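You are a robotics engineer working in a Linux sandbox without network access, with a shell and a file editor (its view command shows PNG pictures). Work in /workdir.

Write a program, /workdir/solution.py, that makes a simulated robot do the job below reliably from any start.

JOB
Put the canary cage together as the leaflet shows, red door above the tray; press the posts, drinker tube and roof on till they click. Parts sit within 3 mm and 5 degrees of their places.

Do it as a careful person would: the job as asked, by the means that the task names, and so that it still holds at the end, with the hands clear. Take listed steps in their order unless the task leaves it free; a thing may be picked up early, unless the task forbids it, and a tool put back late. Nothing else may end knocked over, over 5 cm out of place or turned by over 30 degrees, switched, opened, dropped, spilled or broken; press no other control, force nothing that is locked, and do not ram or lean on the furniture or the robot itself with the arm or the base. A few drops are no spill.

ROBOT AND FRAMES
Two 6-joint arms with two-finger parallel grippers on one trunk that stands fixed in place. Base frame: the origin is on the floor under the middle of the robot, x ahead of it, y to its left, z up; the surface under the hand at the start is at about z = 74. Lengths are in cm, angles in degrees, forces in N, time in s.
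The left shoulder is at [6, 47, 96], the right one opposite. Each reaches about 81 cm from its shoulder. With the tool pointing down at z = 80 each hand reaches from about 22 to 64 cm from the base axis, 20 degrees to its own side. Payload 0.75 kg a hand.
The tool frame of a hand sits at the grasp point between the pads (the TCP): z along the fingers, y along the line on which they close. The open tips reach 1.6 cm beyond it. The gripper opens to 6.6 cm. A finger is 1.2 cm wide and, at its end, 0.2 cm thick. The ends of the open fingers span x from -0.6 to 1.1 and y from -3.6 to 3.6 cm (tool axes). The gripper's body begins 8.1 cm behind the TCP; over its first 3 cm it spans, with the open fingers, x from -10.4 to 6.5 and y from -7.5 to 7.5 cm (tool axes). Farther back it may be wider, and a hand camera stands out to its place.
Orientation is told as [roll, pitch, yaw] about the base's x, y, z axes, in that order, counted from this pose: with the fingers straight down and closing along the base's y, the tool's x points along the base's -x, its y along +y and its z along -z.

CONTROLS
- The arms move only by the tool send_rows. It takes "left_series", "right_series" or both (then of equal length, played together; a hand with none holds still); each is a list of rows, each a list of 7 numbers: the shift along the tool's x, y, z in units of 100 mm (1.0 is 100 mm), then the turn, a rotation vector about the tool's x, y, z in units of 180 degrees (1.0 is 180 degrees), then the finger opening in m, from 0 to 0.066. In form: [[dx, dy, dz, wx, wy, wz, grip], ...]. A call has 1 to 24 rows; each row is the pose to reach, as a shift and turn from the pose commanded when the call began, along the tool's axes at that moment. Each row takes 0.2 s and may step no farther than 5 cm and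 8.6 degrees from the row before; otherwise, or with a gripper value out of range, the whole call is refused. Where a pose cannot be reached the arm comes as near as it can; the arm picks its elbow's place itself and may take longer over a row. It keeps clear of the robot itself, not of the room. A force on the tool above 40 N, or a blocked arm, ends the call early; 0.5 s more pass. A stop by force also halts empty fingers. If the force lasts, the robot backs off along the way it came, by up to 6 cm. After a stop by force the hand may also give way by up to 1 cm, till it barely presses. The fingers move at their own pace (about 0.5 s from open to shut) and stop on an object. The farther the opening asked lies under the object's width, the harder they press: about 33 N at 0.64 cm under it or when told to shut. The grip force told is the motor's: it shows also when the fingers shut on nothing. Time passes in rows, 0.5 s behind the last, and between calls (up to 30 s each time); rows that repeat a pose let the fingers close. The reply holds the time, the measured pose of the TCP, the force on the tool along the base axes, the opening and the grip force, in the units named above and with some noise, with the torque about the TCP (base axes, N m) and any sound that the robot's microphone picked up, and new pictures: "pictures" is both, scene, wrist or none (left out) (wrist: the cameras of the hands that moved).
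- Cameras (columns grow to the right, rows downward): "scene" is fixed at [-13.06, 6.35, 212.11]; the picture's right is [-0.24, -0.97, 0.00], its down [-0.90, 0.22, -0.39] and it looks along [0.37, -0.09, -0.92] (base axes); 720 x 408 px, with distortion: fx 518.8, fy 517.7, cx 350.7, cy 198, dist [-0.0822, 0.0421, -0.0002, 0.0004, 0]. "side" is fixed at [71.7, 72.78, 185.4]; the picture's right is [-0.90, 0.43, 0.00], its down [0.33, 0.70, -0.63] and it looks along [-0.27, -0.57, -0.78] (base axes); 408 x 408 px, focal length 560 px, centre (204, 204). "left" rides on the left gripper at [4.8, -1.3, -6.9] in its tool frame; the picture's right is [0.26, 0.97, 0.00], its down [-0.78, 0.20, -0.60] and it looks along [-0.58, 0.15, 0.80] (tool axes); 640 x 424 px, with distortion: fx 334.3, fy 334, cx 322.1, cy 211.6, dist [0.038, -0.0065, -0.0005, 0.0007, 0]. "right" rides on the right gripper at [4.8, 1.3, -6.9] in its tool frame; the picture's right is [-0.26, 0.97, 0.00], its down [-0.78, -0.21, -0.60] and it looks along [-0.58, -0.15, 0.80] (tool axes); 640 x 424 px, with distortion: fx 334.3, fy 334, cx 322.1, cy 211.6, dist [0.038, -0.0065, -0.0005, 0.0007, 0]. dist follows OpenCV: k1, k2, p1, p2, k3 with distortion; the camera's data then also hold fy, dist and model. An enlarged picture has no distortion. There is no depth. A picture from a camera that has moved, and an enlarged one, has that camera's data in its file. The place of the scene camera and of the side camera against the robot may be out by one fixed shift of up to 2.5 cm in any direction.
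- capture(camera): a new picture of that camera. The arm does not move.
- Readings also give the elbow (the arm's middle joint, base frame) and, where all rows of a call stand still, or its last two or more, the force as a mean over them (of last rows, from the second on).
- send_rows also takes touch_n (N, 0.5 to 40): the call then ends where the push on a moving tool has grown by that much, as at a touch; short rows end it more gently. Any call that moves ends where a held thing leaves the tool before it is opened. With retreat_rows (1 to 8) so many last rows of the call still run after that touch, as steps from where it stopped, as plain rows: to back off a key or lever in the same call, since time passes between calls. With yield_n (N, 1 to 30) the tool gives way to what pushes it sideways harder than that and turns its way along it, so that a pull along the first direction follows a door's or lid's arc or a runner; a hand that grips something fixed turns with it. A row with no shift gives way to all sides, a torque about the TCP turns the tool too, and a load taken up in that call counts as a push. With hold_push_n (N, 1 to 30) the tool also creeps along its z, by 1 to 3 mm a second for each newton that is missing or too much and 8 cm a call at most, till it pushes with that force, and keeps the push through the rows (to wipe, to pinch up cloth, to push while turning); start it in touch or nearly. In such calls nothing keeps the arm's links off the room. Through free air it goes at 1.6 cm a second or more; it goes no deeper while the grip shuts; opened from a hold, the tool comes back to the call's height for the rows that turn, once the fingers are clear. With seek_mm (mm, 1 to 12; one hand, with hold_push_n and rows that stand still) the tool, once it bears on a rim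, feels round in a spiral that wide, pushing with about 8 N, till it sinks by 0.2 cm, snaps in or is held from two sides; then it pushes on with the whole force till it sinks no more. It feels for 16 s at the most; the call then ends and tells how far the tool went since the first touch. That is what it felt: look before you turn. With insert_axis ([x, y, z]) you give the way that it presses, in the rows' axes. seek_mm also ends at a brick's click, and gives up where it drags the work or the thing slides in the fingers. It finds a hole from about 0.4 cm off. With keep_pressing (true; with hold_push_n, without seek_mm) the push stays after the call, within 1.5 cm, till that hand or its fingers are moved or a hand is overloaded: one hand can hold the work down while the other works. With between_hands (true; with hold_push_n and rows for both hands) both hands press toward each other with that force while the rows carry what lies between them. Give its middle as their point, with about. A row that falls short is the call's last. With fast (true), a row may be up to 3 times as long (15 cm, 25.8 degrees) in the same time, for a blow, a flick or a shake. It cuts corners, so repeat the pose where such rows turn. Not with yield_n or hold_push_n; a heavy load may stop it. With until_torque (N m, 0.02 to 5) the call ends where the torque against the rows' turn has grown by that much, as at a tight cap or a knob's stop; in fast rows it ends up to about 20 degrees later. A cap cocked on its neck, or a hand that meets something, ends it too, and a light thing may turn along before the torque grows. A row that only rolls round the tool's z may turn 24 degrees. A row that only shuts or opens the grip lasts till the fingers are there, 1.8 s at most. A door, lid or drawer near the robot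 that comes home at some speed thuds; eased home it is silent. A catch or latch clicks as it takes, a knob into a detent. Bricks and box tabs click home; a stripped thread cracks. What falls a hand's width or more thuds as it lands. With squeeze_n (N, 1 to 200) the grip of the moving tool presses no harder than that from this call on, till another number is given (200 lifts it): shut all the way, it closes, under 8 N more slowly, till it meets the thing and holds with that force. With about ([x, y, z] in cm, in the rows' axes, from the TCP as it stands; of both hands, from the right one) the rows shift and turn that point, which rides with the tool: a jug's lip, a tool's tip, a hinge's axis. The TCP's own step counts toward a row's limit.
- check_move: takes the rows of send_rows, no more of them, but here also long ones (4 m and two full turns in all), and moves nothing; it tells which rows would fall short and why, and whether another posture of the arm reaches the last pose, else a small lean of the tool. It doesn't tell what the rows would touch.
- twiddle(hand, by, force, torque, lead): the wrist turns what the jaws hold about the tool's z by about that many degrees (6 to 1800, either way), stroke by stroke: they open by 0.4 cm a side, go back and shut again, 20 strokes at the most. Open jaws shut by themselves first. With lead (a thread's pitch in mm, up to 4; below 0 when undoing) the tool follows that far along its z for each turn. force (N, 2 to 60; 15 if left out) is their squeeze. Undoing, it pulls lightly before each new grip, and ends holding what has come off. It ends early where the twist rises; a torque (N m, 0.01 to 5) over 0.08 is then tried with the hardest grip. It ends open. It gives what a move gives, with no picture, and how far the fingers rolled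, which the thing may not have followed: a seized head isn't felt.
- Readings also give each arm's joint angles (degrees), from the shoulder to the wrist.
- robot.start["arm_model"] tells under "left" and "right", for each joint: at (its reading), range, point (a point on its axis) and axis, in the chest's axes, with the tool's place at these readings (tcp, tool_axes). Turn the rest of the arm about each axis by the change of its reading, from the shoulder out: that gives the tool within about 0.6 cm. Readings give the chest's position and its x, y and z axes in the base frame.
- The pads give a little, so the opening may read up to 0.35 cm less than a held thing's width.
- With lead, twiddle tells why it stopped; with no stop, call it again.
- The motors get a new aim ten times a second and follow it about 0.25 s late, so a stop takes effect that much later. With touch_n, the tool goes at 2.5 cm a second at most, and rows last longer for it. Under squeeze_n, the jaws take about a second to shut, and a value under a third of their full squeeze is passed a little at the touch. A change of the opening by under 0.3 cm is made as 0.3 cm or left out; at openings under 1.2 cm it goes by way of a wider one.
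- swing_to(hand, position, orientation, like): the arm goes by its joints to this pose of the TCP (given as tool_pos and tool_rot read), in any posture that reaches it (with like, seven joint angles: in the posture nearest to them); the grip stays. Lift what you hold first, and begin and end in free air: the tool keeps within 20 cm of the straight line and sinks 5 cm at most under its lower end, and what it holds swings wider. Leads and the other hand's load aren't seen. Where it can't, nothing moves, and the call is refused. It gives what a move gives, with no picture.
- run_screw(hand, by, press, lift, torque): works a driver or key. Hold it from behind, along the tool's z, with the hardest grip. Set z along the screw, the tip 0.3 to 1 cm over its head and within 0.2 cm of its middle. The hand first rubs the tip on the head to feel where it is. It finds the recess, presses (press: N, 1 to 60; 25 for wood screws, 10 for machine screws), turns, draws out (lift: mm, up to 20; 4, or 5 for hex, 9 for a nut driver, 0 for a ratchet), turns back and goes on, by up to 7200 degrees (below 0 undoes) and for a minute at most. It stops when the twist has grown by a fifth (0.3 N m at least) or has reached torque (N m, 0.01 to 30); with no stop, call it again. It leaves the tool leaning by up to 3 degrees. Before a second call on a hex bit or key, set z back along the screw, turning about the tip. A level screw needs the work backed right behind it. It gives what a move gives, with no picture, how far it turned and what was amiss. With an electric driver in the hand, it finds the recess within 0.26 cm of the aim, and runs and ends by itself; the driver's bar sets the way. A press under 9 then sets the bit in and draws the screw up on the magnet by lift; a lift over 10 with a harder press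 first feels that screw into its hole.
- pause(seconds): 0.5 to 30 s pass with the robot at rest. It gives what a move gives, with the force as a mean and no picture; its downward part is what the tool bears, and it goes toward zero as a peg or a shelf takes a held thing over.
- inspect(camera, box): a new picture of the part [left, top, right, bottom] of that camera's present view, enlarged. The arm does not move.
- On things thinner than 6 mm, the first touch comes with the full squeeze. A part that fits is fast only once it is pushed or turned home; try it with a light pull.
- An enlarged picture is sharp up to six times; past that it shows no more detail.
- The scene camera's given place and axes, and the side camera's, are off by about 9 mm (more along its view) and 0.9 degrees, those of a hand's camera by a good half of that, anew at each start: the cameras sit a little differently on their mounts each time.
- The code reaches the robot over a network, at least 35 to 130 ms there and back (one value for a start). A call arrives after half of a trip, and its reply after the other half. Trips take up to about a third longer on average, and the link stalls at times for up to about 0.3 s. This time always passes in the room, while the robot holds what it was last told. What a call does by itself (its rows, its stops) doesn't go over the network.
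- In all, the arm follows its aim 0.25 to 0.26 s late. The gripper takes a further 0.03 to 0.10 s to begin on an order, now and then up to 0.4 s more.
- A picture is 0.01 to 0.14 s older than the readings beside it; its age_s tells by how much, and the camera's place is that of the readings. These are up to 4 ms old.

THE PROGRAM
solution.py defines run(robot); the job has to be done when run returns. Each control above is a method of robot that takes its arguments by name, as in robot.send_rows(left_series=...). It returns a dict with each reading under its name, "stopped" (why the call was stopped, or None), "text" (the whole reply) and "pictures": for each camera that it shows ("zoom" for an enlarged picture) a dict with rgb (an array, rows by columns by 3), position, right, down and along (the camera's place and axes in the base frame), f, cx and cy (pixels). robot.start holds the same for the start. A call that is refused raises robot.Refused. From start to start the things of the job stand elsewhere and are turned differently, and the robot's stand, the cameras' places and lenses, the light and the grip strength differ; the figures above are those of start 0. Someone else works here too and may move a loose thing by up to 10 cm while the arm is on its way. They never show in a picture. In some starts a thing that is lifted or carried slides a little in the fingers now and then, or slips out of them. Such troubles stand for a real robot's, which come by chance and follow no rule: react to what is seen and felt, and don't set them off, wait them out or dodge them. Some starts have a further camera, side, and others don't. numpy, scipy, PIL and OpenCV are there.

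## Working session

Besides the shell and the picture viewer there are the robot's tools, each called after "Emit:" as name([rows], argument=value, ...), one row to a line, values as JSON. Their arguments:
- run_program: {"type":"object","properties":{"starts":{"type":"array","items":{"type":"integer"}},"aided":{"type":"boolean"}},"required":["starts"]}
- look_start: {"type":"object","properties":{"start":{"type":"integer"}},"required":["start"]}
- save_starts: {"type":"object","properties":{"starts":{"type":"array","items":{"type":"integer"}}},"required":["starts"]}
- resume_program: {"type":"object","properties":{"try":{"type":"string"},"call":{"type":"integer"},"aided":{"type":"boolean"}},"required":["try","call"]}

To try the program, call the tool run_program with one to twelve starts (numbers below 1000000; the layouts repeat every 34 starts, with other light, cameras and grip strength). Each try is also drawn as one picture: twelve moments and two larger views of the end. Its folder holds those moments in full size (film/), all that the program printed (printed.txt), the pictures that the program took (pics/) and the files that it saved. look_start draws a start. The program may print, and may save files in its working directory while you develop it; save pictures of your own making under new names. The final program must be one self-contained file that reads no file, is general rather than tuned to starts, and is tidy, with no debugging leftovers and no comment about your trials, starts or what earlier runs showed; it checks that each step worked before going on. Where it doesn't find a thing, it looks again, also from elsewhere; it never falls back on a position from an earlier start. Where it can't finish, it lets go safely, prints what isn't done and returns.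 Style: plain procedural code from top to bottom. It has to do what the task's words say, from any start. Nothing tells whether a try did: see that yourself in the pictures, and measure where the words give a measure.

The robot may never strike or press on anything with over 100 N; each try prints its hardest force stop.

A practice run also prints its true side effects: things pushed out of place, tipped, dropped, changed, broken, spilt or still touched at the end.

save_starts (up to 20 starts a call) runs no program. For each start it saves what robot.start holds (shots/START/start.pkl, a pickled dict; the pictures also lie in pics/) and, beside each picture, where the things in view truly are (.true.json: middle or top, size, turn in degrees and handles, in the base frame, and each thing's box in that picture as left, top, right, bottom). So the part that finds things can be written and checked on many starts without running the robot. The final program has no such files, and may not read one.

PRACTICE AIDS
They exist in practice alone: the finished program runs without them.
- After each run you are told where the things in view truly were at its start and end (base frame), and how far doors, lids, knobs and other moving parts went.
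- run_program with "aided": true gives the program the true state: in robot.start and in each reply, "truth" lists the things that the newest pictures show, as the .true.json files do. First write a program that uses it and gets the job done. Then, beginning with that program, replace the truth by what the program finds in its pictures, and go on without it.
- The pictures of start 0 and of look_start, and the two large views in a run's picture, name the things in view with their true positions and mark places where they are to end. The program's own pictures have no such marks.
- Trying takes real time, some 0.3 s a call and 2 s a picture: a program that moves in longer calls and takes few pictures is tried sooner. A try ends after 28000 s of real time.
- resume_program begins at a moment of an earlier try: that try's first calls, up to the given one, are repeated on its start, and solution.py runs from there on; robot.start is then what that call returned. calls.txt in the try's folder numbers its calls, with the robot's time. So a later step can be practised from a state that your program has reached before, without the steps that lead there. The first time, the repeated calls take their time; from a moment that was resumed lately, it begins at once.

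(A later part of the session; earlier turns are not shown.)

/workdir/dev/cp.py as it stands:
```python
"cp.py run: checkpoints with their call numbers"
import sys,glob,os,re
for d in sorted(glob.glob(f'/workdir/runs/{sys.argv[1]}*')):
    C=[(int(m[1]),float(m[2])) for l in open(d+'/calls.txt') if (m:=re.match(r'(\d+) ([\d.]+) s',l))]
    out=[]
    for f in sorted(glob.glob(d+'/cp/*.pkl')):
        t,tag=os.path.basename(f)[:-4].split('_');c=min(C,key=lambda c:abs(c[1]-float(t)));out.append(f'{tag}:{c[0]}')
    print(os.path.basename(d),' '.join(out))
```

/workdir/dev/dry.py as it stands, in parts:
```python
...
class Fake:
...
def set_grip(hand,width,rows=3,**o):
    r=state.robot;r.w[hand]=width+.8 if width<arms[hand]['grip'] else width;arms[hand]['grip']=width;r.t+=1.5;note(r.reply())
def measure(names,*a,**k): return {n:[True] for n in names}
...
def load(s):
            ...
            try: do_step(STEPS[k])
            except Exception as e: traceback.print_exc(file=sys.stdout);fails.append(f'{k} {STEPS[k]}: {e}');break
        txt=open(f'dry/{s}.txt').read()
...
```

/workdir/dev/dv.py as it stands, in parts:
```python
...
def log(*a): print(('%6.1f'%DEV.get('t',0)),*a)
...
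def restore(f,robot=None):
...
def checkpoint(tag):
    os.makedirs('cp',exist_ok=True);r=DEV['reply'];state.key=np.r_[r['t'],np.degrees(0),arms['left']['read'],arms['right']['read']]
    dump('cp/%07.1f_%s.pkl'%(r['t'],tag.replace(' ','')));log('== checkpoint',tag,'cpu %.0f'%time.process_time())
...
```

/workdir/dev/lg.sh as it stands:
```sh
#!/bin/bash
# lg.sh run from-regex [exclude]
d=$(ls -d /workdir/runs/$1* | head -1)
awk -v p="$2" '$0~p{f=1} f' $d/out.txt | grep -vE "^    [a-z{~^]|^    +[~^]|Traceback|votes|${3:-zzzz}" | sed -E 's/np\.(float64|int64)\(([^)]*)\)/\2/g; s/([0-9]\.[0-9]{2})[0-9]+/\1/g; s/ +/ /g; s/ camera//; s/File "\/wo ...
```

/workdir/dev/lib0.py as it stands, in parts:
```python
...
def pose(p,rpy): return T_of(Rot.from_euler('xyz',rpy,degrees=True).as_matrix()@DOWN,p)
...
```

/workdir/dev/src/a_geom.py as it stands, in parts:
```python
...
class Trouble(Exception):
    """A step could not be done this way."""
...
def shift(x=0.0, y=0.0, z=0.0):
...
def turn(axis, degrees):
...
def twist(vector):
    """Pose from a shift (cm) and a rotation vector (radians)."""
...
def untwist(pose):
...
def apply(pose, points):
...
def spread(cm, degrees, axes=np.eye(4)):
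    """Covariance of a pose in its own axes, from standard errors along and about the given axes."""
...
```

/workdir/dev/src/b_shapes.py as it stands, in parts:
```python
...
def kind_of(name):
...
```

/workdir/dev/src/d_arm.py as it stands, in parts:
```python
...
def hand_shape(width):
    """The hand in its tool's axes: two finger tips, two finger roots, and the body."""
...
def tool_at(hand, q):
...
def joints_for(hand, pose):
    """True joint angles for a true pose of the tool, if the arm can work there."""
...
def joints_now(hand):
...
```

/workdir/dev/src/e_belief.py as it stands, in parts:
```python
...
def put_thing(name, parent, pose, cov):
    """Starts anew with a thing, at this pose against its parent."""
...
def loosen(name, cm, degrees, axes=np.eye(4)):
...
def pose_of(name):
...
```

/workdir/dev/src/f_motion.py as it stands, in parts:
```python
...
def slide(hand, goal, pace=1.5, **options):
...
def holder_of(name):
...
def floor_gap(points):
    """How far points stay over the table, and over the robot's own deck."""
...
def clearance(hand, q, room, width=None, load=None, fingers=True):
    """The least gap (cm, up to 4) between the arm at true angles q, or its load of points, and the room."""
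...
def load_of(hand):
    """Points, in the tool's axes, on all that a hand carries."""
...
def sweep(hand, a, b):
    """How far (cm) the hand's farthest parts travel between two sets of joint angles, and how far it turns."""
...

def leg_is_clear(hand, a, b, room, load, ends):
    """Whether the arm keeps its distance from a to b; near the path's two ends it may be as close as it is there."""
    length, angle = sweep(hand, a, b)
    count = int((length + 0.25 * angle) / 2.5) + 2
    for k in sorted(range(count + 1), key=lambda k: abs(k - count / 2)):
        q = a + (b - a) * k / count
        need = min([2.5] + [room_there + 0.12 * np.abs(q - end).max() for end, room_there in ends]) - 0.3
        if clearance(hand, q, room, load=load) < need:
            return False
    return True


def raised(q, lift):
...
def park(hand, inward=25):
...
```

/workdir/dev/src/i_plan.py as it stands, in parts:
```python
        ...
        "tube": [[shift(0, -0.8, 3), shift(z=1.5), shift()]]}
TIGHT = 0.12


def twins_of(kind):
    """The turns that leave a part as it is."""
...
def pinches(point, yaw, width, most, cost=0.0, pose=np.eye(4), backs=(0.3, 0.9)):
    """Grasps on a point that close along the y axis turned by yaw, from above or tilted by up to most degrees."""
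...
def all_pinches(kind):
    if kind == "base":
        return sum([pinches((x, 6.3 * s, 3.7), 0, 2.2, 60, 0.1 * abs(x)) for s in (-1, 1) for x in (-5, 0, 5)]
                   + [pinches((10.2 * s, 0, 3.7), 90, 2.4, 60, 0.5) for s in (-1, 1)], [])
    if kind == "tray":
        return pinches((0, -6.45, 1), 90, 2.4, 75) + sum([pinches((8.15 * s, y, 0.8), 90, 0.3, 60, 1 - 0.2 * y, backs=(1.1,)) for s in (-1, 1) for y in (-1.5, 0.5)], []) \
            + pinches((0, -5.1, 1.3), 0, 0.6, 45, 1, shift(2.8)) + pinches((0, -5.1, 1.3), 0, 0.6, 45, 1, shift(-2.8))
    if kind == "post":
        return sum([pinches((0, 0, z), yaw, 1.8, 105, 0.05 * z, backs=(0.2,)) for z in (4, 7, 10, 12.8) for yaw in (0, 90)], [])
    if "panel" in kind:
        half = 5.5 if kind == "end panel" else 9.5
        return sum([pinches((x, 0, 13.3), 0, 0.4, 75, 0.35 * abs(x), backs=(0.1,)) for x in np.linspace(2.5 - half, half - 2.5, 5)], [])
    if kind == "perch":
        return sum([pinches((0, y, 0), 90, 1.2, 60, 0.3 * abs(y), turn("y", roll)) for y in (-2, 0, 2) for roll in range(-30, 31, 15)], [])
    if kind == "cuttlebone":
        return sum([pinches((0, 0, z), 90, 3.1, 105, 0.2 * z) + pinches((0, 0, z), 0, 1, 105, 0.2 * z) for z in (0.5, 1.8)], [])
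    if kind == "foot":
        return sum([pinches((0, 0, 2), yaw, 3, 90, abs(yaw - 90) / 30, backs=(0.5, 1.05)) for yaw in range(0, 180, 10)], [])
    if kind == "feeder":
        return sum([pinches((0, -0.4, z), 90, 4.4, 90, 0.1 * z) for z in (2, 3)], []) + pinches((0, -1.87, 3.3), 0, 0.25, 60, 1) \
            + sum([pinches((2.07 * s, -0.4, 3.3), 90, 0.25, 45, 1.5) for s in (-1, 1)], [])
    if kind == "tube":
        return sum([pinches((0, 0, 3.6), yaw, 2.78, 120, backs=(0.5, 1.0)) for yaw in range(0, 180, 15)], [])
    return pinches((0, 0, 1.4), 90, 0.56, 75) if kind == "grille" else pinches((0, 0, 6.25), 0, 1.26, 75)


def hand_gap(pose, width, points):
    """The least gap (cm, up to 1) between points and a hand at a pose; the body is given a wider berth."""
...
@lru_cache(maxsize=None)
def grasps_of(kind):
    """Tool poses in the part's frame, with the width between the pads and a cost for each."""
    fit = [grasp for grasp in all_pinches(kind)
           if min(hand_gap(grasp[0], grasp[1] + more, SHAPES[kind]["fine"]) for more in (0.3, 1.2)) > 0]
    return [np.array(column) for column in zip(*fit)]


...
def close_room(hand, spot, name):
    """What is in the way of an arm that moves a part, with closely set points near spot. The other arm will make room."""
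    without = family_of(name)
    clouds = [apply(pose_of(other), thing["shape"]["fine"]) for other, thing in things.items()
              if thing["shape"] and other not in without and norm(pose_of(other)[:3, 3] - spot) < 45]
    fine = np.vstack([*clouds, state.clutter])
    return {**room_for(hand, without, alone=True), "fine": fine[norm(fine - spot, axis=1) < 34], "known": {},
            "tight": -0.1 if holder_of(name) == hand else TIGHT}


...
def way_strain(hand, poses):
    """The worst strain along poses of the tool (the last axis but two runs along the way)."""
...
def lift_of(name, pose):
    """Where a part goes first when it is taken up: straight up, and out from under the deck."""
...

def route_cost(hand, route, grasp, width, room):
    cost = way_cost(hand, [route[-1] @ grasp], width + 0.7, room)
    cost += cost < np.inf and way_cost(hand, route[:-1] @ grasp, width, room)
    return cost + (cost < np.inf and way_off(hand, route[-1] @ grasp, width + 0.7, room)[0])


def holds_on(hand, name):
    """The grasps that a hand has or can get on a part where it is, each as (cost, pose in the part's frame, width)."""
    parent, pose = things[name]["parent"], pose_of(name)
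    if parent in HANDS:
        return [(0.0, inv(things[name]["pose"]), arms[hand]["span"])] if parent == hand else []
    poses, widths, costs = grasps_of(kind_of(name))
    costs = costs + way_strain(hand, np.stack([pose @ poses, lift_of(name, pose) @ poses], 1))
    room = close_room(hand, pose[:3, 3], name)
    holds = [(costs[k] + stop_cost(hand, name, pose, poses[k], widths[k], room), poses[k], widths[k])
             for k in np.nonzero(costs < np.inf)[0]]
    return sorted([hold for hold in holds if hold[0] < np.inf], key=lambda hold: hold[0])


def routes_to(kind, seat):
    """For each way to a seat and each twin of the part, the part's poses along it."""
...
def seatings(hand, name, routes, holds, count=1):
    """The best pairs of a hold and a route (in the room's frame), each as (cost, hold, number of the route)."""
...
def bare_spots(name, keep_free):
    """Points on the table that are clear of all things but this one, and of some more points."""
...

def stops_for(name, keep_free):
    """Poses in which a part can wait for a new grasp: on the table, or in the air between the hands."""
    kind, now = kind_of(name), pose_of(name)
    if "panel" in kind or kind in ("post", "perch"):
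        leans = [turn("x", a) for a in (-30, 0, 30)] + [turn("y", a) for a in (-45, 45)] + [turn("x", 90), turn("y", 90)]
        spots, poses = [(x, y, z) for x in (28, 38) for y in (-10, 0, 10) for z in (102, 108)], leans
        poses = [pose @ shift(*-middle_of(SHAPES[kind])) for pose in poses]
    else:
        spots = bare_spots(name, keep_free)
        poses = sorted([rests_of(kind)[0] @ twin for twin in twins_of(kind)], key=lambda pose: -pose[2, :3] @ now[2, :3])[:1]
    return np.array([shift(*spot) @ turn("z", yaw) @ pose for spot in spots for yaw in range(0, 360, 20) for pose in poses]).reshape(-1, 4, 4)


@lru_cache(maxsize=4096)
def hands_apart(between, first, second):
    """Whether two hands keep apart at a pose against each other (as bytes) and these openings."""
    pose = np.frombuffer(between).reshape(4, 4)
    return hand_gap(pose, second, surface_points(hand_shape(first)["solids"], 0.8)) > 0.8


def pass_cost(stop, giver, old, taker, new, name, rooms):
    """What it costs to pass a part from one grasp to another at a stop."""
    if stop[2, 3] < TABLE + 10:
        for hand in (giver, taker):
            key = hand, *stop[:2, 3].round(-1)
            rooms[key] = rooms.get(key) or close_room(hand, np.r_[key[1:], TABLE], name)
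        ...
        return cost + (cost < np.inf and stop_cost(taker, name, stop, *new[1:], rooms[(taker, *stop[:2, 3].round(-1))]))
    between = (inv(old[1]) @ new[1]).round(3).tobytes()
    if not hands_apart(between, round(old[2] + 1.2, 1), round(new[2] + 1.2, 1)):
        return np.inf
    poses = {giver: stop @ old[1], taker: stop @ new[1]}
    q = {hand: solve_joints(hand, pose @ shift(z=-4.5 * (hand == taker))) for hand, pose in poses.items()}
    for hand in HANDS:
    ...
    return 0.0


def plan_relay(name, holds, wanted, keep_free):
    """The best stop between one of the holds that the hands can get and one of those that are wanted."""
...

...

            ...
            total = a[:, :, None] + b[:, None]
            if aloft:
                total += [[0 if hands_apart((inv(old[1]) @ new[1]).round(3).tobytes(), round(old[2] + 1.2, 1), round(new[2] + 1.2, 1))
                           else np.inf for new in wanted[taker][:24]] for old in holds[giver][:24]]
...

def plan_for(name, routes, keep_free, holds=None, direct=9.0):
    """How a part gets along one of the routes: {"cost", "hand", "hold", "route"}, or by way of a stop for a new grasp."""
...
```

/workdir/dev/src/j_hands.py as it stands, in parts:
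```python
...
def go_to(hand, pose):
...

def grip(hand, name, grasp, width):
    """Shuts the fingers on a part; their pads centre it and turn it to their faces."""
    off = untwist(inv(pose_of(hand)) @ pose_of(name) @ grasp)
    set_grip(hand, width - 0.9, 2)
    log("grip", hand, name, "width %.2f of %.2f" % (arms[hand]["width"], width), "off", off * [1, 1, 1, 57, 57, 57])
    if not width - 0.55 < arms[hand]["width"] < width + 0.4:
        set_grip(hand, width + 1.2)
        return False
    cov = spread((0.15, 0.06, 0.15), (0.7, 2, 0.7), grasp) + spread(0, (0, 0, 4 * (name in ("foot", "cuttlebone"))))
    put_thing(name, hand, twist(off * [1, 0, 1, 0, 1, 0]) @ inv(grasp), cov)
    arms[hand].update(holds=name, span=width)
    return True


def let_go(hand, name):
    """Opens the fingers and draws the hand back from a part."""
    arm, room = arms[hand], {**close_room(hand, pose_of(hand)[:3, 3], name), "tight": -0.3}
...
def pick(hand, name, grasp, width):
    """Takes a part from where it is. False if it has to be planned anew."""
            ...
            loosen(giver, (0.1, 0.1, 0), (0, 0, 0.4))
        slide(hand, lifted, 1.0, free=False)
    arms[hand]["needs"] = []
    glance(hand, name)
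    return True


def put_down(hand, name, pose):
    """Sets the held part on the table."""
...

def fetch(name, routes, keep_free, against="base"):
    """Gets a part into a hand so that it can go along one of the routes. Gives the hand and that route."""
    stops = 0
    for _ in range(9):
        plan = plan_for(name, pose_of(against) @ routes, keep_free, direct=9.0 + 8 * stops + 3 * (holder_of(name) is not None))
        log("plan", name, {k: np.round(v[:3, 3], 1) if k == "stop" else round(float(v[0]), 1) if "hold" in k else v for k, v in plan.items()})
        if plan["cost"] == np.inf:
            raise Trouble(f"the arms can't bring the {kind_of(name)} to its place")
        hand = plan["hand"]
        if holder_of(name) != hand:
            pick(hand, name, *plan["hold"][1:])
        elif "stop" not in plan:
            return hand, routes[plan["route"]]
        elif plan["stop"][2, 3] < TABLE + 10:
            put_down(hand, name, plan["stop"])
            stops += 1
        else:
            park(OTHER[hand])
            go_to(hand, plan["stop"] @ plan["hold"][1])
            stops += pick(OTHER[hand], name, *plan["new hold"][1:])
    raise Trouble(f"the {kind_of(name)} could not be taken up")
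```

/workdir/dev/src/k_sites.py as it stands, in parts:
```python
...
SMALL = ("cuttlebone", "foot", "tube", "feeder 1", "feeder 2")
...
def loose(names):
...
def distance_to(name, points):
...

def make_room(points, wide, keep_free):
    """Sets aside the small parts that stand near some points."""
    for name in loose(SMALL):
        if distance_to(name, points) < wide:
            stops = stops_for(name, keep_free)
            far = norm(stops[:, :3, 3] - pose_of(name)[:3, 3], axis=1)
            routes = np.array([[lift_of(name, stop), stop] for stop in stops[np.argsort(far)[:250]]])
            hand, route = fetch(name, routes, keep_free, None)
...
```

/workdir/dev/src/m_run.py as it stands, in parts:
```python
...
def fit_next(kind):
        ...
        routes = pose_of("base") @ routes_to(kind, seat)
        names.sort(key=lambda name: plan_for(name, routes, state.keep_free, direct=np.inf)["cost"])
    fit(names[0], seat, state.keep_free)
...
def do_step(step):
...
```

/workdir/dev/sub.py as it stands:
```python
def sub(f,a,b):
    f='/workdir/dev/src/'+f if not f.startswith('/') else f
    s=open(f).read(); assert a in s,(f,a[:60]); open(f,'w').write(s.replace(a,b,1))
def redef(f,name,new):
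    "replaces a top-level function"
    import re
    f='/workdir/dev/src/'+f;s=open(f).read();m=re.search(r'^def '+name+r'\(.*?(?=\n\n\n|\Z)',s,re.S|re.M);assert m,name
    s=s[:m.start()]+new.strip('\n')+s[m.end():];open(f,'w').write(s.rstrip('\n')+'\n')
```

```bash
cd /workdir/dev; sed -i "s/r=DEV\['reply'\];state.key=np.r_\[r\['t'\]/r={'t':DEV['t']};state.key=np.r_[r['t']/" dv.py
sed -i "s/except Exception as e: traceback.print_exc(file=sys.stdout);/except Exception as e: dump(f'dry\/{s}_f.pkl');traceback.print_exc(file=sys.stdout);/" dry.py
cat > why.py <<'E'
"why.py state kind: what the planner has for a kind"
from dry import *
def why(name,routes):
    every=[(c,g,w) for g,w,c in zip(*grasps_of(kind_of(name)))]
    for h in HANDS:
        H=holds_on(h,name);P=pose_of(name);G=grasps_of(kind_of(name))[0]
        reach=(way_strain(h,np.stack([P@G,lift_of(name,P)@G],1))<np.inf).sum()
        S=seatings(h,name,routes,every,24);D=seatings(h,name,routes,H)
        print(name,P[:3,3],h,'reach',reach,'holds',len(H),H and round(H[0][0],1),'seat grasps',len(S),S and round(S[0][0],1),'direct',D and round(D[0][0],1))
if __name__=='__main__':
    restore(sys.argv[1]);state.robot=Fake();kind=sys.argv[2]
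    taken=[things[n]['pose'][:3,3] for n in things if kind_of(n)==kind and things[n]['parent']=='base']
    for seat in SEATS[kind]:
        if any(norm(seat[:3,3]-p)<3 for p in taken): continue
        print('seat',(pose_of('base')@seat)[:3,3])
        for n in things:
            if kind_of(n)==kind and things[n]['parent']!='base': why(n,pose_of('base')@routes_to(kind,seat))
E
python why.py dry/3_12.pkl "end panel"; python why.py dry/4_8.pkl post;python why.py dry/9_7.pkl post; python why.py dry/1_9.pkl "clip panel"; cat > t.py <<'E'
from why import *
restore('/workdir/runs/018_start1/fail.pkl');P=pose_of('tube');print(P)
for n in loose(things): print(n,round(distance_to(n,P[None,:3,3]),1),end='; ')
for h in HANDS: print(h,len(holds_on(h,'tube')))
E
python t.py
```

```text
seat [ 34.  -12.   78.6]
end panel 2 [50.26 15.77 74.6 ] left reach 63 holds 61 0.0 seat grasps 0 [] direct []
end panel 2 [50.26 15.77 74.6 ] right reach 0 holds 0 [] seat grasps 24 0.0 direct []
seat [ 28.  -10.   78.6]
post 1 [64.5  3.  76.3] left reach 0 holds 0 [] seat grasps 24 0.6 direct []
post 1 [64.5  3.  76.3] right reach 0 holds 0 [] seat grasps 24 0.5 direct []
seat [28.   8.  78.6]
post 1 [65.   1.4 76.3] left reach 0 holds 0 [] seat grasps 24 0.5 direct []
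post 1 [65.   1.4 76.3] right reach 0 holds 0 [] seat grasps 24 0.5 direct []
post 2 [65.2 -3.6 76.3] left reach 0 holds 0 [] seat grasps 24 0.5 direct []
post 2 [65.2 -3.6 76.3] right reach 2 holds 0 [] seat grasps 24 0.5 direct []
seat [ 28.  -12.   78.6]
post 1 [65.   1.4 76.3] left reach 0 holds 0 [] seat grasps 24 0.6 direct []
post 1 [65.   1.4 76.3] right reach 0 holds 0 [] seat grasps 24 0.5 direct []
post 2 [65.2 -3.6 76.3] left reach 0 holds 0 [] seat grasps 24 0.6 direct []
post 2 [65.2 -3.6 76.3] right reach 2 holds 0 [] seat grasps 24 0.5 direct []
seat [40.  -2.  78.6]
clip panel [62.77 18.19 74.6 ] left reach 0 holds 0 [] seat grasps 9 0.2 direct []
clip panel [62.77 18.19 74.6 ] right reach 0 holds 0 [] seat grasps 14 0.2 direct []
[[  0.76   0.     0.65  23.12]
 [  0.65  -0.    -0.76 -14.23]
 [ -0.     1.    -0.    75.39]
 [  0.     0.     0.     1.  ]]
base 14.7; roof 28.5; post rack 32.3; tray 32.6; panel rack 34.0; grille 8.9; feeder 1 44.6; feeder 2 31.6; foot 36.6; perch rack 18.3; tube 0.4; cuttlebone 39.8; left 0
right 14
```

```bash
cd /workdir/dev; python - <<'E'
from sub import *
sub('i_plan.py','''        return sum([pinches((0, 0, z), yaw, 1.8, 105, 0.05 * z, backs=(0.2,)) for z in (4, 7, 10, 12.8) for yaw in (0, 90)], [])''',
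'''        return sum([pinches((0, 0, z), yaw, 2.5 if yaw % 90 else 1.8, 105, 0.05 * z + 3 * bool(yaw % 90), backs=(0.2,))
                    for z in (4, 7, 10, 12.6) for yaw in (0, 45, 90, 135)], [])''')
sub('i_plan.py','''        return sum([pinches((x, 0, 13.3), 0, 0.4, 75, 0.35 * abs(x), backs=(0.1,)) for x in np.linspace(2.5 - half, half - 2.5, 5)], [])''',
'''        square = sum([pinches((x, 0, 13.3), 0, 0.4, 75, 0.35 * abs(x), backs=(0.3,)) for x in np.linspace(2 - half, half - 2, 5)], [])
        return square + [(pose @ turn("x", skew), 0.8, cost + 4 + abs(skew) / 4) for pose, _, cost in square
                         for skew in (-20, -12, 12, 20) if kind != "end panel"]''')
sub('i_plan.py','''def route_cost(hand, route, grasp, width, room):
    cost = way_cost''','''def route_cost(hand, route, grasp, width, room):
    if floor_gap(apply(route[0], room["load"])) < 0.5:
        return np.inf
    cost = way_cost''')
sub('i_plan.py','''"known": {},
            "tight"''','''"known": {},
            "load": SHAPES[kind_of(name)]["corners"], "tight"''')
redef('i_plan.py','hands_apart','''
def hands_apart(old, new):
    """For two lists of grasps on one part: the gap between the two hands, taken as rows of balls."""
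    a, b = (np.array([apply(hold[1], BALLS[:, :3]) for hold in holds]) for holds in (old, new))
    return (norm(a[:, None, :, None] - b[None, :, None], axis=4) - BALLS[:, 3] - BALLS[:, 3:]).min((2, 3))
''')
sub('i_plan.py','@lru_cache(maxsize=4096)\n','')
sub('i_plan.py','TIGHT = 0.12\n','''TIGHT = 0.12
BALLS = np.array([(0, 0, 1, 1), (0, 0, -1, 1.8), (0, 0, -3.2, 2.8), (0, 0, -6, 3.6), (0, -5.5, -9, 3.2), (0, 5.5, -9, 3.2),
                  (4.8, 0, -8.5, 3.2), (-5, 0, -12, 3.3), (-9.5, 0, -12, 3.5), (0, 0, -12, 4.2), (0, 0, -19, 4.5)])
''')
sub('i_plan.py','''    between = (inv(old[1]) @ new[1]).round(3).tobytes()
    if not hands_apart(between, round(old[2] + 1.2, 1), round(new[2] + 1.2, 1)):
        return np.inf
''','')
redef('i_plan.py','plan_relay','''
def some_of(items, count):
    """The first third of so many items, and the rest spread over what remains."""
    rest = range(count // 3, len(items))
    return list(items[:count // 3]) + [items[k] for k in rest[::len(rest) // (count - count // 3) + 1]]


def plan_relay(name, holds, routes, keep_free):
    """The best stop between a hold that a hand can get and one that suits the routes; without routes, any will do."""
    stops, rooms, options = stops_for(name, keep_free), {}, []
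    if not len(stops) or not any(holds.values()):
        return {"cost": np.inf}
    aloft = stops[0, 2, 3] > TABLE + 10

    def usable(some):
        return [hold for hold in some if apply(stops[0] @ hold[1], hand_shape(round(hold[2] + 1.2, 1))["corners"])[:, 2].min() > TABLE + TIGHT]

    def table(hand, some):
        tools = stops[:, None] @ np.array([hold[1] for hold in some])
        after = tools @ shift(z=-4.5) if aloft else shift(z=3) @ tools
        return way_strain(hand, np.stack([tools, after], 2)) + [hold[0] for hold in some]

    every = usable(sorted(grasps_of(kind_of(name)), key=lambda hold: hold[0]))
    olds = {hand: some_of(usable(holds[hand]), 75) for hand in HANDS}
    news = {hand: some_of(every if routes is None else [(cost, *hold[1:]) for cost, hold, _ in seatings(hand, name, routes, every, 90)], 75)
            for hand in HANDS}
    tables = [{hand: table(hand, some[hand]) for hand in HANDS if some[hand]} for some in (olds, news)]
    far = norm(stops[:, :3, 3] - pose_of(name)[:3, 3], axis=1)[:, None] / 40
    for giver, taker in itertools.product(*tables):
        a, b = tables[0][giver], tables[1][taker]
        if aloft and giver != taker:
            apart = hands_apart(olds[giver], news[taker])
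            i, j = np.nonzero(apart > 0.3)
            total = a[:, i] + b[:, j] + far + np.maximum(1.5 - apart[i, j], 0)
            options += [(total[s, k], s, giver, i[k], taker, j[k]) for s in range(len(stops)) for k in np.argsort(total[s])[:2]]
        elif not aloft:
            options += [(a[s, i] + b[s, j] + far[s, 0], s, giver, i, taker, j)
                        for s in range(len(stops)) for i in np.argsort(a[s])[:2] for j in np.argsort(b[s])[:2]]
    best = {"cost": np.inf}
    for cost, s, giver, i, taker, j in sorted(options)[:1500]:
        if cost + 2.3 >= best["cost"]:
            break
        cost += 2 + pass_cost(stops[s], giver, olds[giver][i], taker, news[taker][j], name, rooms)
        if cost < best["cost"]:
            best = {"cost": cost, "hand": giver, "hold": olds[giver][i], "stop": stops[s], "new hold": news[taker][j]}
    return best
''')
redef('i_plan.py','plan_for','''
def plan_for(name, routes, keep_free, direct):
    """How a part gets along one of the routes: straight away, or, if that costs too much, by way of a stop for a new grasp."""
    holds = {hand: holds_on(hand, name) for hand in HANDS}
    plans = [{"cost": cost, "hand": hand, "hold": hold, "route": r} for hand in HANDS if routes is not None
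             for cost, hold, r in seatings(hand, name, routes, holds[hand])] + [{"cost": np.inf}]
    if all(plan["cost"] > direct for plan in plans):
        plans.append(plan_relay(name, holds, routes, keep_free))
    return min(plans, key=lambda plan: plan["cost"])
''')
redef('i_plan.py','grasps_of','''
def grasps_of(kind):
    """The holds on a part: each is a cost, the tool's pose in the part's frame and the width between the pads."""
    return [(cost, pose, width) for pose, width, cost in all_pinches(kind)
            if min(hand_gap(pose, width + more, SHAPES[kind]["fine"]) for more in (0.3, 1.2)) > 0 or width == ASKEW]
''')
sub('i_plan.py','skew), 0.8, cost','skew), ASKEW, cost')
sub('i_plan.py','TIGHT = 0.12\n','TIGHT = 0.12\nASKEW = 0.85  # the width at which the fingers meet a panel that they can only reach at a slant\n')
sub('i_plan.py','''    poses, widths, costs = grasps_of(kind_of(name))
''','''    costs, poses, widths = (np.array(column) for column in zip(*grasps_of(kind_of(name))))
''')
sub('i_plan.py','''    room = close_room(hand, pose[:3, 3], name)
    holds =''','''    costs[(widths == ASKEW) & (costs[widths != ASKEW].min() < 4)] = np.inf
    room = close_room(hand, pose[:3, 3], name)
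    holds =''')
sub('i_plan.py','''    every = usable(sorted(grasps_of(kind_of(name)), key=lambda hold: hold[0]))''','''    every = usable(sorted([hold for hold in grasps_of(kind_of(name)) if hold[2] != ASKEW], key=lambda hold: hold[0]))''')
sub('i_plan.py','''        spots = bare_spots(name, keep_free)
''','''        spots = bare_spots(name, keep_free)
        spots = some_of(spots[np.argsort(norm(spots - (35, 0, TABLE), axis=1))], 45)
''')
redef('k_sites.py','make_room','''
def make_room(points, wide, keep_free):
    """Sets aside the small parts that stand near some points."""
    for name in loose(SMALL):
        if distance_to(name, points) < wide:
            fetch(name, None, keep_free)
''')
redef('j_hands.py','fetch','''
def fetch(name, routes, keep_free, against="base"):
    """Gets a part into a hand so that it can go along one of the routes, and gives the hand and that route.

    Without routes, the part is only set aside."""
    stops = 0
    for _ in range(9):
        plan = plan_for(name, None if routes is None else pose_of(against) @ routes, keep_free,
                        9.0 + 8 * stops + 3 * (holder_of(name) is not None))
        log("plan", name, {k: np.round(v[:3, 3], 1) if k == "stop" else round(float(v[0]), 1) if "hold" in k else v for k, v in plan.items()})
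        if plan["cost"] == np.inf:
            raise Trouble(f"the arms can't bring the {kind_of(name)} to its place")
        hand = plan["hand"]
        if holder_of(name) != hand:
            pick(hand, name, *plan["hold"][1:])
        elif "stop" not in plan:
            return hand, routes[plan["route"]]
        elif plan["stop"][2, 3] < TABLE + 10:
            put_down(hand, name, plan["stop"])
            if routes is None:
                return None
            stops += 1
        else:
            park(OTHER[hand])
            go_to(hand, plan["stop"] @ plan["hold"][1])
            stops += pick(OTHER[hand], name, *plan["new hold"][1:])
    raise Trouble(f"the {kind_of(name)} could not be taken up")
''')
redef('j_hands.py','grip','''
def grip(hand, name, grasp, width):
    """Shuts the fingers on a part; their pads centre it and turn it to their faces."""
    off = untwist(inv(pose_of(hand)) @ pose_of(name) @ grasp)
    set_grip(hand, 0, 2, **({"squeeze_n": 12} if width == ASKEW else {}))
    log("grip", hand, name, "width %.2f of %.2f" % (arms[hand]["width"], width), "off", off * [1, 1, 1, 57, 57, 57])
    if not width - 0.6 < arms[hand]["width"] < width + 0.45:
        set_grip(hand, width + 1.2, squeeze_n=200)
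        return False
    if width == ASKEW:
        grasp, width = grasp @ turn("x", np.degrees(np.arctan(grasp[1, 2] / grasp[1, 1]))), 0.4
    cov = spread((0.15, 0.06, 0.15), (0.7, 2, 0.7), grasp) + spread(0, (0, 0, 4 * (name in ("foot", "cuttlebone"))))
    put_thing(name, hand, twist(off * [1, 0, 1, 0, 1, 0]) @ inv(grasp), cov)
    arms[hand].update(holds=name, span=width)
    return True
''')
sub('j_hands.py','''        slide(hand, lifted, 1.0, free=False)
''','''        slide(hand, lifted, 1.0, free=False)
    if width == ASKEW:
        set_grip(hand, 0, 2, squeeze_n=200)
        loosen(name, 0.2, (1, 6, 1), grasp)
''')
sub('m_run.py','direct=np.inf)','np.inf)')
sub('/workdir/dev/why.py',"every=[(c,g,w) for g,w,c in zip(*grasps_of(kind_of(name)))]","every=grasps_of(kind_of(name))")
sub('/workdir/dev/why.py',"G=grasps_of(kind_of(name))[0]","G=np.array([g[1] for g in every])")
sub('/workdir/dev/dry.py',"r.w[hand]=width+.8 if width<arms[hand]['grip'] else width;","r.w[hand]=sys._getframe(1).f_locals['width'] if width==0 else width;")
E
python - <<'E'
import sys;sys.path.insert(0,'/workdir/dev')
from dry import *
g=DOWN@turn('x',12);print((g@turn("x", np.degrees(np.arctan(g[1, 2] / g[1, 1]))))[:3,:3].ravel())
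for s in (0,1,2,3):
    restore(glob.glob(f'/workdir/runs/017_start{s}/cp/*')[0]);a=pose_of('post rack')[:2,3];b=pose_of('panel rack')[:2,3];c=pose_of('perch rack');load(s);print(a-pose_of('post rack')[:2,3],b-pose_of('panel rack')[:2,3],gap(c,pose_of('perch rack')))
E
cat > dall.sh <<'E'
#!/bin/bash
# dall.sh a,b,c d,e,f : two dry runs side by side
python dry.py $1 > dry_a.txt 2>&1 & python dry.py $2 > dry_b.txt 2>&1; wait; cat dry_a.txt dry_b.txt | sort -n
E
chmod +x dall.sh; timeout 560 ./dall.sh 0,1,2,3 4,6,9,5
```

```text
[-1. -0.  0.  0.  1.  0. -0.  0. -1.]
[-0.03  0.  ] [-0.03  0.03] (np.float64(0.06615832640635107), np.float64(0.048094968631085956))
[-0.24  0.49] [-0.81  0.51] (np.float64(0.3192918555069163), np.float64(1.387983121292776))
[ 0.18 -0.6 ] [ 0.37 -0.62] (np.float64(0.632111442309465), np.float64(0.5185987942482536))
[ 0.14 -0.3 ] [ 0.18 -0.2 ] (np.float64(0.31446262600776276), np.float64(0.12746447908904399))
0 cpu 28 t 121 grips 5 ['3 tray: no clear way for the left arm']
1 cpu 112 t 507 grips 19 ["17 feeder: the arms can't bring the feeder to its place"]
2 cpu 55 t 209 grips 8 ['8 post: no clear way for the right arm']
3 cpu 103 t 520 grips 19 ["17 feeder: the arms can't bring the feeder to its place"]
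4 cpu 136 t 568 grips 20 ["17 feeder: the arms can't bring the feeder to its place"]
5 cpu 93 t 528 grips 18 ["17 feeder: the arms can't bring the feeder to its place"]
6 cpu 102 t 523 grips 18 ["17 feeder: the arms can't bring the feeder to its place"]
9 cpu 89 t 539 grips 18 ["17 feeder: the arms can't bring the feeder to its place"]
```

```bash
cd /workdir/dev; python why.py dry/5_17.pkl feeder | cut -c1-150; cat > t.py <<'E'
from why import *
import dv
def fp(hand,goal,room):
    p=F(hand,goal,room)
    if p is None:
        load=load_of(hand);print(hand,'start',joints_now(hand),clearance(hand,joints_now(hand),room,load=load),'goal',goal,tool_at(hand,goal)[:3,3],clearance(hand,goal,room,load=load),clearance(hand,goal,room),clearance(hand,goal,room,fingers=False),file=sys.stderr)
    return p
F=dv.find_path;dv.find_path=fp;dv.log=lambda *a:None
for f,k in(('0_3',3),('2_8',8)):
    restore(f'dry/{f}.pkl');state.robot=Fake()
    try: do_step(STEPS[k])
    except Trouble as e: print(e)
E
python t.py; python cp.py 018
```

```text
seat [34.    9.45 79.9 ]
feeder 1 [ 41.4 -54.9  74. ] left reach 0 holds 0 [] seat grasps 24 0.8 direct []
feeder 1 [ 41.4 -54.9  74. ] right reach 115 holds 84 0.4 seat grasps 0 [] direct []
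feeder 2 [ 28.5 -44.1  74. ] left reach 0 holds 0 [] seat grasps 24 0.8 direct []
feeder 2 [ 28.5 -44.1  74. ] right reach 59 holds 43 0.5 seat grasps 0 [] direct []
seat [ 34.   -13.45  79.9 ]
feeder 1 [ 41.4 -54.9  74. ] left reach 0 holds 0 [] seat grasps 0 [] direct []
feeder 1 [ 41.4 -54.9  74. ] right reach 115 holds 84 0.4 seat grasps 24 0.8 direct 0.8
feeder 2 [ 28.5 -44.1  74. ] left reach 0 holds 0 [] seat grasps 0 [] direct []
feeder 2 [ 28.5 -44.1  74. ] right reach 59 holds 43 0.5 seat grasps 24 0.8 direct 0.9
no clear way for the left arm
no clear way for the right arm
018_start1 s1:38
018_start3 s1:35left start [-28.77   8.62 144.94   0.    26.44 151.23] 1.0284301822656454 goal [-66.02  40.71  82.94  -0.    56.34 113.98] [25.95  2.15 78.2 ] 0.5999999999999872 2.5999999999999943 4.0
left start [-28.77   8.62 144.94   0.    26.44 151.23] 1.0284301822656454 goal [-66.02  40.71  82.94  -0.    56.34 113.98] [25.95  2.15 78.2 ] 0.5999999999999872 2.5999999999999943 4.0
right start [ 64.81  37.67  69.82  17.14  46.23 -34.2 ] 0.7999999999999943 goal [ 56.29  49.91  63.56 -68.98  54.14  98.63] [53.42 -3.18 88.78] 1.5258697479750847 1.5258697479750847 1.6043311703977299
right start [ 64.81  37.67  69.82  17.14  46.23 -34.2 ] 0.7999999999999943 goal [ 56.29  49.91  63.56 -68.98  54.14  98.63] [53.42 -3.18 88.78] 1.5258697479750847 1.5258697479750847 1.6043311703977299
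```

Emit:
resume_program(try="017_start3", call=35)

```text
start 3: the program ran to its end; ended at 102 s after 11 calls; force stops 0; side effects: jaula foot is still touched; picture: runs/019_start3/film.png
truly, at the start (base frame, cm): cage base middle [40.8, -7.1, 76.3], turned 83.0 degrees; dirt tray middle [25.0, 21.1, 75.0], turned -92.0 degrees; floor grille middle [22.9, -21.9, 75.1], turned -84.0 degrees; door panel middle [52.4, 24.6, 81.5], turned -66.0 degrees; clip panel middle [55.2, 25.9, 81.5], turned 114.0 degrees; end panel middle [44.2, 28.8, 81.5], turned -66.0 degrees; end panel middle [50.1, 15.7, 81.5], turned -66.0 degrees; perch middle [32.0, -31.8, 75.8], turned 2.0 degrees; perch middle [35.6, -31.7, 75.8], turned 2.0 degrees; cuttlebone middle [42.6, -51.2, 77.5], turned -85.0 degrees; seed feeder middle [24.4, -39.4, 76.0], turned 25.0 degrees; seed feeder middle [25.0, -56.2, 76.0], turned -96.0 degrees; drinker foot middle [24.3, -2.8, 76.1], turned -14.0 degrees; corner post middle [56.3, 1.1, 83.0], turned -96.0 degrees; corner post middle [55.8, -3.9, 83.0], turned -96.0 degrees; corner post middle [55.3, -8.9, 83.0], turned -96.0 degrees
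truly, at the end (base frame, cm): cage base middle [40.8, -7.1, 76.3], turned 83.0 degrees; dirt tray middle [25.0, 21.1, 75.0], turned -92.0 degrees; floor grille middle [22.9, -21.9, 75.1], turned -84.0 degrees; door panel middle [52.4, 24.6, 81.5], turned -66.0 degrees; clip panel middle [55.2, 25.9, 81.5], turned 114.0 degrees; end panel middle [44.2, 28.8, 81.5], turned -66.0 degrees; end panel middle [50.1, 15.7, 81.5], turned -66.0 degrees; perch middle [32.0, -31.8, 75.8], turned 2.0 degrees; perch middle [35.6, -31.7, 75.8], turned 2.0 degrees; cuttlebone middle [42.6, -51.2, 77.5], turned -85.0 degrees; seed feeder middle [24.4, -39.4, 76.0], turned 25.0 degrees; seed feeder middle [25.0, -56.2, 76.0], turned -96.0 degrees; drinker foot middle [24.2, -2.8, 78.8], turned -14.0 degrees; corner post middle [56.3, 1.1, 83.0], turned -96.0 degrees; corner post middle [55.8, -3.9, 83.0], turned -96.0 degrees; corner post middle [55.3, -8.9, 83.0], turned -96.0 degrees
done 1
```

```bash
cd /workdir/dev; ./lg.sh 019 "STEP" sight | tail -12; cat > t.py <<'E'
from why import *
import dv
restore('dry/5_17.pkl');state.robot=Fake()
print(len(bare_spots('feeder 1',state.keep_free)),bare_spots('feeder 1',state.keep_free)[:,:2].tolist())
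P=dv.pass_cost;n=[0]
def pc(*a):
    c=P(*a);n[0]+=1
    if n[0]<5: print(a[0][:3,3],a[1],a[3],c)
    return c
dv.pass_cost=pc
print(plan_for('feeder 1',pose_of('base')@routes_to('feeder',SEATS['feeder'][0]),state.keep_free,9)['cost'],n)
E
python t.py
```

```text
 99.2 settle left 0.27
 101.2 grip left foot width 2.86 of 3.00 off [-0.07 -0.08 -0.22 0.1 -0.33 -0.13]
 102.4 plan foot {'cost': 3.25, 'hand': 'left', 'hold': 0.0, 'stop': array([33.3, 35.1, 74. ]), 'new hold': 0.2}
 dv.py", line 129, in dev_run
 m_run.py", line 53, in do_step
 m_run.py", line 24, in stand_for_tray
 k_sites.py", line 102, in make_room
 j_hands.py", line 143, in fetch
 j_hands.py", line 117, in put_down
 j_hands.py", line 21, in go_to
 f_motion.py", line 237, in travel
dv.Trouble: no clear way for the left arm
52 [[22.0, -55.999999999999545], [22.0, -51.99999999999949], [22.0, -35.99999999999926], [22.0, -31.999999999999204], [22.0, -27.999999999999147], [22.0, -23.99999999999909], [22.0, 20.000000000001535], [22.0, 24.00000000000159], [22.0, 28.00000000000165], [22.0, 32.000000000001705], [22.0, 36.00000000000176], [22.0, 40.00000000000182], [26.0, -55.999999999999545], [26.0, -31.999999999999204], [26.0, -27.999999999999147], [26.0, -23.99999999999909], [26.0, 20.000000000001535], [26.0, 24.00000000000159], [26.0, 28.00000000000165], [26.0, 32.000000000001705], [26.0, 36.00000000000176], [26.0, 40.00000000000182], [30.0, -55.999999999999545], [30.0, -31.999999999999204], [30.0, -27.999999999999147], [30.0, -23.99999999999909], [30.0, 20.000000000001535], [30.0, 24.00000000000159], [30.0, 28.00000000000165], [30.0, 32.000000000001705], [30.0, 36.00000000000176], [30.0, 40.00000000000182], [34.0, -55.999999999999545], [34.0, 20.000000000001535], [34.0, 24.00000000000159], [34.0, 28.00000000000165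], [34.0, 32.000000000001705], [34.0, 36.00000000000176], [34.0, 40.00000000000182], [38.0, -55.999999999999545], [38.0, 20.000000000001535], [38.0, 24.00000000000159], [38.0, 28.00000000000165], [38.0, 32.000000000001705], [38.0, 36.00000000000176], [38.0, 40.00000000000182], [42.0, -55.999999999999545], [42.0, -51.99999999999949], [42.0, 40.00000000000182], [46.0, -55.999999999999545], [50.0, -55.999999999999545], [50.0, -19.999999999999034]]
[22. 20. 74.] right left inf
[22. 20. 74.] right left inf
[22. 20. 74.] right left inf
[22. 20. 74.] right left inf
inf [70]
```

```bash
cd /workdir/dev; python - <<'E'
from sub import *
redef('f_motion.py','leg_is_clear','''
def leg_is_clear(hand, a, b, room, load, ends, margin):
    """Whether the arm keeps a margin from a to b; near the path's two ends it may be as close as it is there."""
    length, angle = sweep(hand, a, b)
    count = int((length + 0.25 * angle) / (0.8 + 0.7 * margin)) + 2
    for k in sorted(range(count + 1), key=lambda k: abs(k - count / 2)):
        q = a + (b - a) * k / count
        need = min([margin] + [room_there + 0.04 * margin * np.abs(q - end).max() for end, room_there in ends]) - 0.25
        if clearance(hand, q, room, load=load) < need:
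            return False
    return True
''')
redef('f_motion.py','find_path','''
def ways_out(hand, end, clear):
    """Short paths from a posture into freer air, the simplest first: along a line of the tool, then lifting the arm."""
    tool = tool_at(hand, end)
    outs = [out for cm in (4, 9) for out in (tool @ shift(z=-cm), shift(z=cm) @ tool)] + [shift(3, 0, 3) @ tool]
    firsts = [[end]] + [[end, q] for q in (joints_for(hand, out) for out in outs) if q is not None and clear(end, q)]
    ways = list(enumerate(firsts))
    for k, way in enumerate(firsts[:1] + firsts[1:][-2:]):
        tops = [raised(way[-1], lift) for lift in (10, 22, 40)]
        tops += [raised(way[-1] + state.random.normal(size=6) * [15, 10, 15, 20, 20, 20], 20) for _ in range(3)]
        ways += [(2 + 2 * k + 1.5 * j, way + [q]) for j, q in enumerate(tops) if clear(way[-1], q)]
    return ways


def find_path(hand, goal, room):
    start, load = joints_now(hand), load_of(hand)
    ends = [(q, clearance(hand, q, room, load=load)) for q in (start, goal)]
    for margin in (2.5, 1.4, 0.7) if ends[1][1] > 0.1 else ():
        def clear(a, b):
            return leg_is_clear(hand, a, b, room, load, ends, margin)

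        if clear(start, goal):
            return [goal]
        pairs = itertools.product(ways_out(hand, start, clear), ways_out(hand, goal, clear))
        for (_, out), (_, back) in sorted(pairs, key=lambda pair: pair[0][0] + pair[1][0])[1:200]:
            if clear(out[-1], back[-1]):
                return out[1:] + back[::-1]
    return None
''')
redef('i_plan.py','hands_apart','''
def hands_apart(old, new):
    """For two lists of holds on one part: the gap between the two hands, taken as heaps of balls."""
    a, b = (np.array([apply(pose, BALLS[:, :3] + BALLS[:, 4:] * [0, width / 2 + 0.5, 0]) for _, pose, width in holds], "f4")
            for holds in (old, new))
    return np.array([(norm(one[:, None] - b[:, None], axis=3) - BALLS[:, 3] - BALLS[:, 3:4]).min((1, 2)) for one in a])
''')
sub('i_plan.py',open('src/i_plan.py').read().split('BALLS = ')[1].split('\n\n\n')[0],'''np.array([(0.14, s * y, z, r, s) for s in (-1, 1) for y, z, r in ((0.1, 1.1, 0.65), (0.3, 0, 1), (0.5, -1.5, 1.4), (0.8, -3.3, 2), (1, -5.8, 2.7))]
                 + [(0, -5.5, -9, 3.2, 0), (0, 5.5, -9, 3.2, 0), (4.8, 0, -8.5, 3.2, 0), (-5, 0, -12, 3.3, 0), (-9.5, 0, -12, 3.5, 0),
                    (0, 0, -11, 4.2, 0), (0, 0, -19, 4.5, 0)])''')
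sub('i_plan.py','def stops_for(name, keep_free):','def stops_for(name, keep_free, aloft):')
sub('i_plan.py','''    if "panel" in kind or kind in ("post", "perch"):
        leans''','''    if aloft:
        leans''')
sub('i_plan.py','def plan_relay(name, holds, routes, keep_free):','def plan_relay(name, holds, routes, keep_free, aloft):')
sub('i_plan.py','stops_for(name, keep_free), {}, []','stops_for(name, keep_free, aloft), {}, []')
sub('i_plan.py','''    aloft = stops[0, 2, 3] > TABLE + 10
''','')
sub('i_plan.py','''    if all(plan["cost"] > direct for plan in plans):
        plans.append(plan_relay(name, holds, routes, keep_free))
''','''    slender = kind_of(name) in ("post", "perch") or "panel" in name
    if not slender and all(plan["cost"] > direct for plan in plans):
        plans.append(plan_relay(name, holds, routes, keep_free, False))
    if name != "base" and routes is not None and all(plan["cost"] > direct for plan in plans):
        plans.append(plan_relay(name, holds, routes, keep_free, True))
''')
E
(timeout 570 ./dall.sh 0,1,2 4,6,5 > dall.txt &) ; sleep 1
```

```text
(no output)
```

Emit:
resume_program(try="017_start3", call=35)

```text
start 3: the program ran to its end; ended at 201 s after 67 calls; force stops 0; side effects: none; picture: runs/020_start3/film.png
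truly, at the start (base frame, cm): cage base middle [40.8, -7.1, 76.3], turned 83.0 degrees; dirt tray middle [25.0, 21.1, 75.0], turned -92.0 degrees; floor grille middle [22.9, -21.9, 75.1], turned -84.0 degrees; door panel middle [52.4, 24.6, 81.5], turned -66.0 degrees; clip panel middle [55.2, 25.9, 81.5], turned 114.0 degrees; end panel middle [44.2, 28.8, 81.5], turned -66.0 degrees; end panel middle [50.1, 15.7, 81.5], turned -66.0 degrees; perch middle [32.0, -31.8, 75.8], turned 2.0 degrees; perch middle [35.6, -31.7, 75.8], turned 2.0 degrees; cuttlebone middle [42.6, -51.2, 77.5], turned -85.0 degrees; seed feeder middle [24.4, -39.4, 76.0], turned 25.0 degrees; seed feeder middle [25.0, -56.2, 76.0], turned -96.0 degrees; drinker foot middle [24.3, -2.8, 76.1], turned -14.0 degrees; corner post middle [56.3, 1.1, 83.0], turned -96.0 degrees; corner post middle [55.8, -3.9, 83.0], turned -96.0 degrees; corner post middle [55.3, -8.9, 83.0], turned -96.0 degrees
truly, at the end (base frame, cm): cage base middle [39.0, -2.3, 76.3], turned -166.0 degrees; dirt tray middle [25.0, 21.1, 75.0], turned -92.0 degrees; floor grille middle [38.8, -2.0, 78.7], turned 14.0 degrees; door panel middle [52.4, 24.6, 81.5], turned -66.0 degrees; clip panel middle [55.2, 25.9, 81.5], turned 114.0 degrees; end panel middle [44.2, 28.8, 81.5], turned -66.0 degrees; end panel middle [50.1, 15.7, 81.5], turned -66.0 degrees; perch middle [32.1, -31.8, 75.8], turned 1.0 degrees; perch middle [35.7, -31.7, 75.8], turned 1.0 degrees; cuttlebone middle [42.6, -51.2, 77.5], turned -85.0 degrees; seed feeder middle [24.4, -39.4, 76.0], turned 25.0 degrees; seed feeder middle [25.0, -56.2, 76.0], turned -96.0 degrees; drinker foot middle [33.7, 36.2, 76.1], turned -40.0 degrees; corner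 post middle [56.3, 1.1, 83.0], turned -96.0 degrees; corner post middle [55.8, -3.9, 83.0], turned -96.0 degrees; corner post middle [55.3, -8.9, 83.0], turned -96.0 degrees
done 2
```

```bash
cd /workdir/dev; ./lg.sh 020 "STEP 2"; python cp.py 020; python ovs.py 020 "grille|base" 4 0.6 165-300; cat dall.txt
```

```text
 162.3 STEP 2 grille
 162.3 plan grille {'cost': 0.59, 'hand': 'right', 'hold': 0.6, 'route': 0}
 164.9 sight right grille: share 0.73 d2 3.8 [-0.03 0.08 0.12 -0.01 -0.15 0.06]
 166.4 measure grille doubt 0.10 {'grille': []}
 166.4 settle right 0.12
 167.8 settle right 0.08
 169.0 grip right grille width 0.48 of 0.56 off [ 0.03 -0.03 0.07 -0.22 -0.11 -0.04]
 170.2 sight right grille: share 0.51 d2 4.8 [-0.16 -0. -0.09 0.31 0.08 -0.33]
 170.2 plan grille {'cost': 0.0, 'hand': 'right', 'hold': 0.0, 'route': 0}
 170.2 == checkpoint held grille cpu 27
 182.0 sight right base: share 0.38 d2 5.0 [-0.11 0.27 -0.13 0.34 0. -0.2 ]
 183.9 lead [-0.26 -0.31 4.79] miss [-0.01 -0.09 -0.15] force [ 4.9 7.7 -2.3] width 0.48
 183.9 sight right base: share 0.43 d2 5.9 [-0.23 -0.1 -0.07 0.12 0.08 -0.07]
 183.9 sight right grille: share 0.53 d2 1.0 [-0. 0.01 -0. 0.03 -0.06 0.01]
 183.9 sight scene base: share 0.66 d2 35.4 [ 0.22 -0.64 0.05 -0.07 0.04 0.09]
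 183.9 sight scene grille: share 0.72 d2 8.7 [ 0.2 -0.28 -0.01 -0.01 -0.1 0.18]
 183.9 measure grille doubt 0.07 {'grille': [True, True], 'base': [False, True]}
 187.1 lead [-0.26 -0.31 3.99] miss [-0.09 -0.02 0.09] force [ 0.3 -1.1 1.7] width 0.48
 187.1 settle right 0.12
 188.7 lead [-0.26 -0.31 2.74] miss [ 0.01 -0.09 0. ] force [0. 0.6 1.1] width 0.48
 189.9 lead [0.29 0.24 2.74] miss [ 0. 0. -0.09] force [ 5.5 8. -3.8] width 0.48
 192.5 lead [0.2 0.17 2.08] miss [-0.11 -0.07 0.24] force [-3.9 -7.6 4.2] width 0.49
 194.5 lead [0.13 0.13 1.1 ] miss [-0.03 -0.21 0.64] force [-6.2 -7.2 6.6] width 0.48
 196.1 lead [ 0.05 0.05 -0.1 ] miss [-0.31 -0.28 1.03] force [-5.1 -6.9 10. ] width 0.49
 198.7 sight right base: share 0.48 d2 5.7 [-0.15 0.18 -0.17 0.32 0.05 0.36]
 198.7 sight right grille: share 0.46 d2 7.4 [ 0.21 -0.57 0.22 -1.56 1.33 0.87]
 198.7 sight right grille: share 0.46 d2 0.1 [-0. -0. 0.02 -0.15 0.01 0.01]
 198.7 measure grille doubt 0.10 {'grille': [True, True], 'base': [True]}
 198.7 seated? grille [True, True] [ 0.2 -0.56 0.23 -1.7 1.29 0.89]
 dv.py", line 129, in dev_run
 m_run.py", line 53, in do_step
 m_run.py", line 53, in <lambda>
 m_run.py", line 45, in fit_next
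 l_seat.py", line 184, in fit
dv.Trouble: the grille is not in its place
020_start3 s2:79 heldgrille:86
9
```

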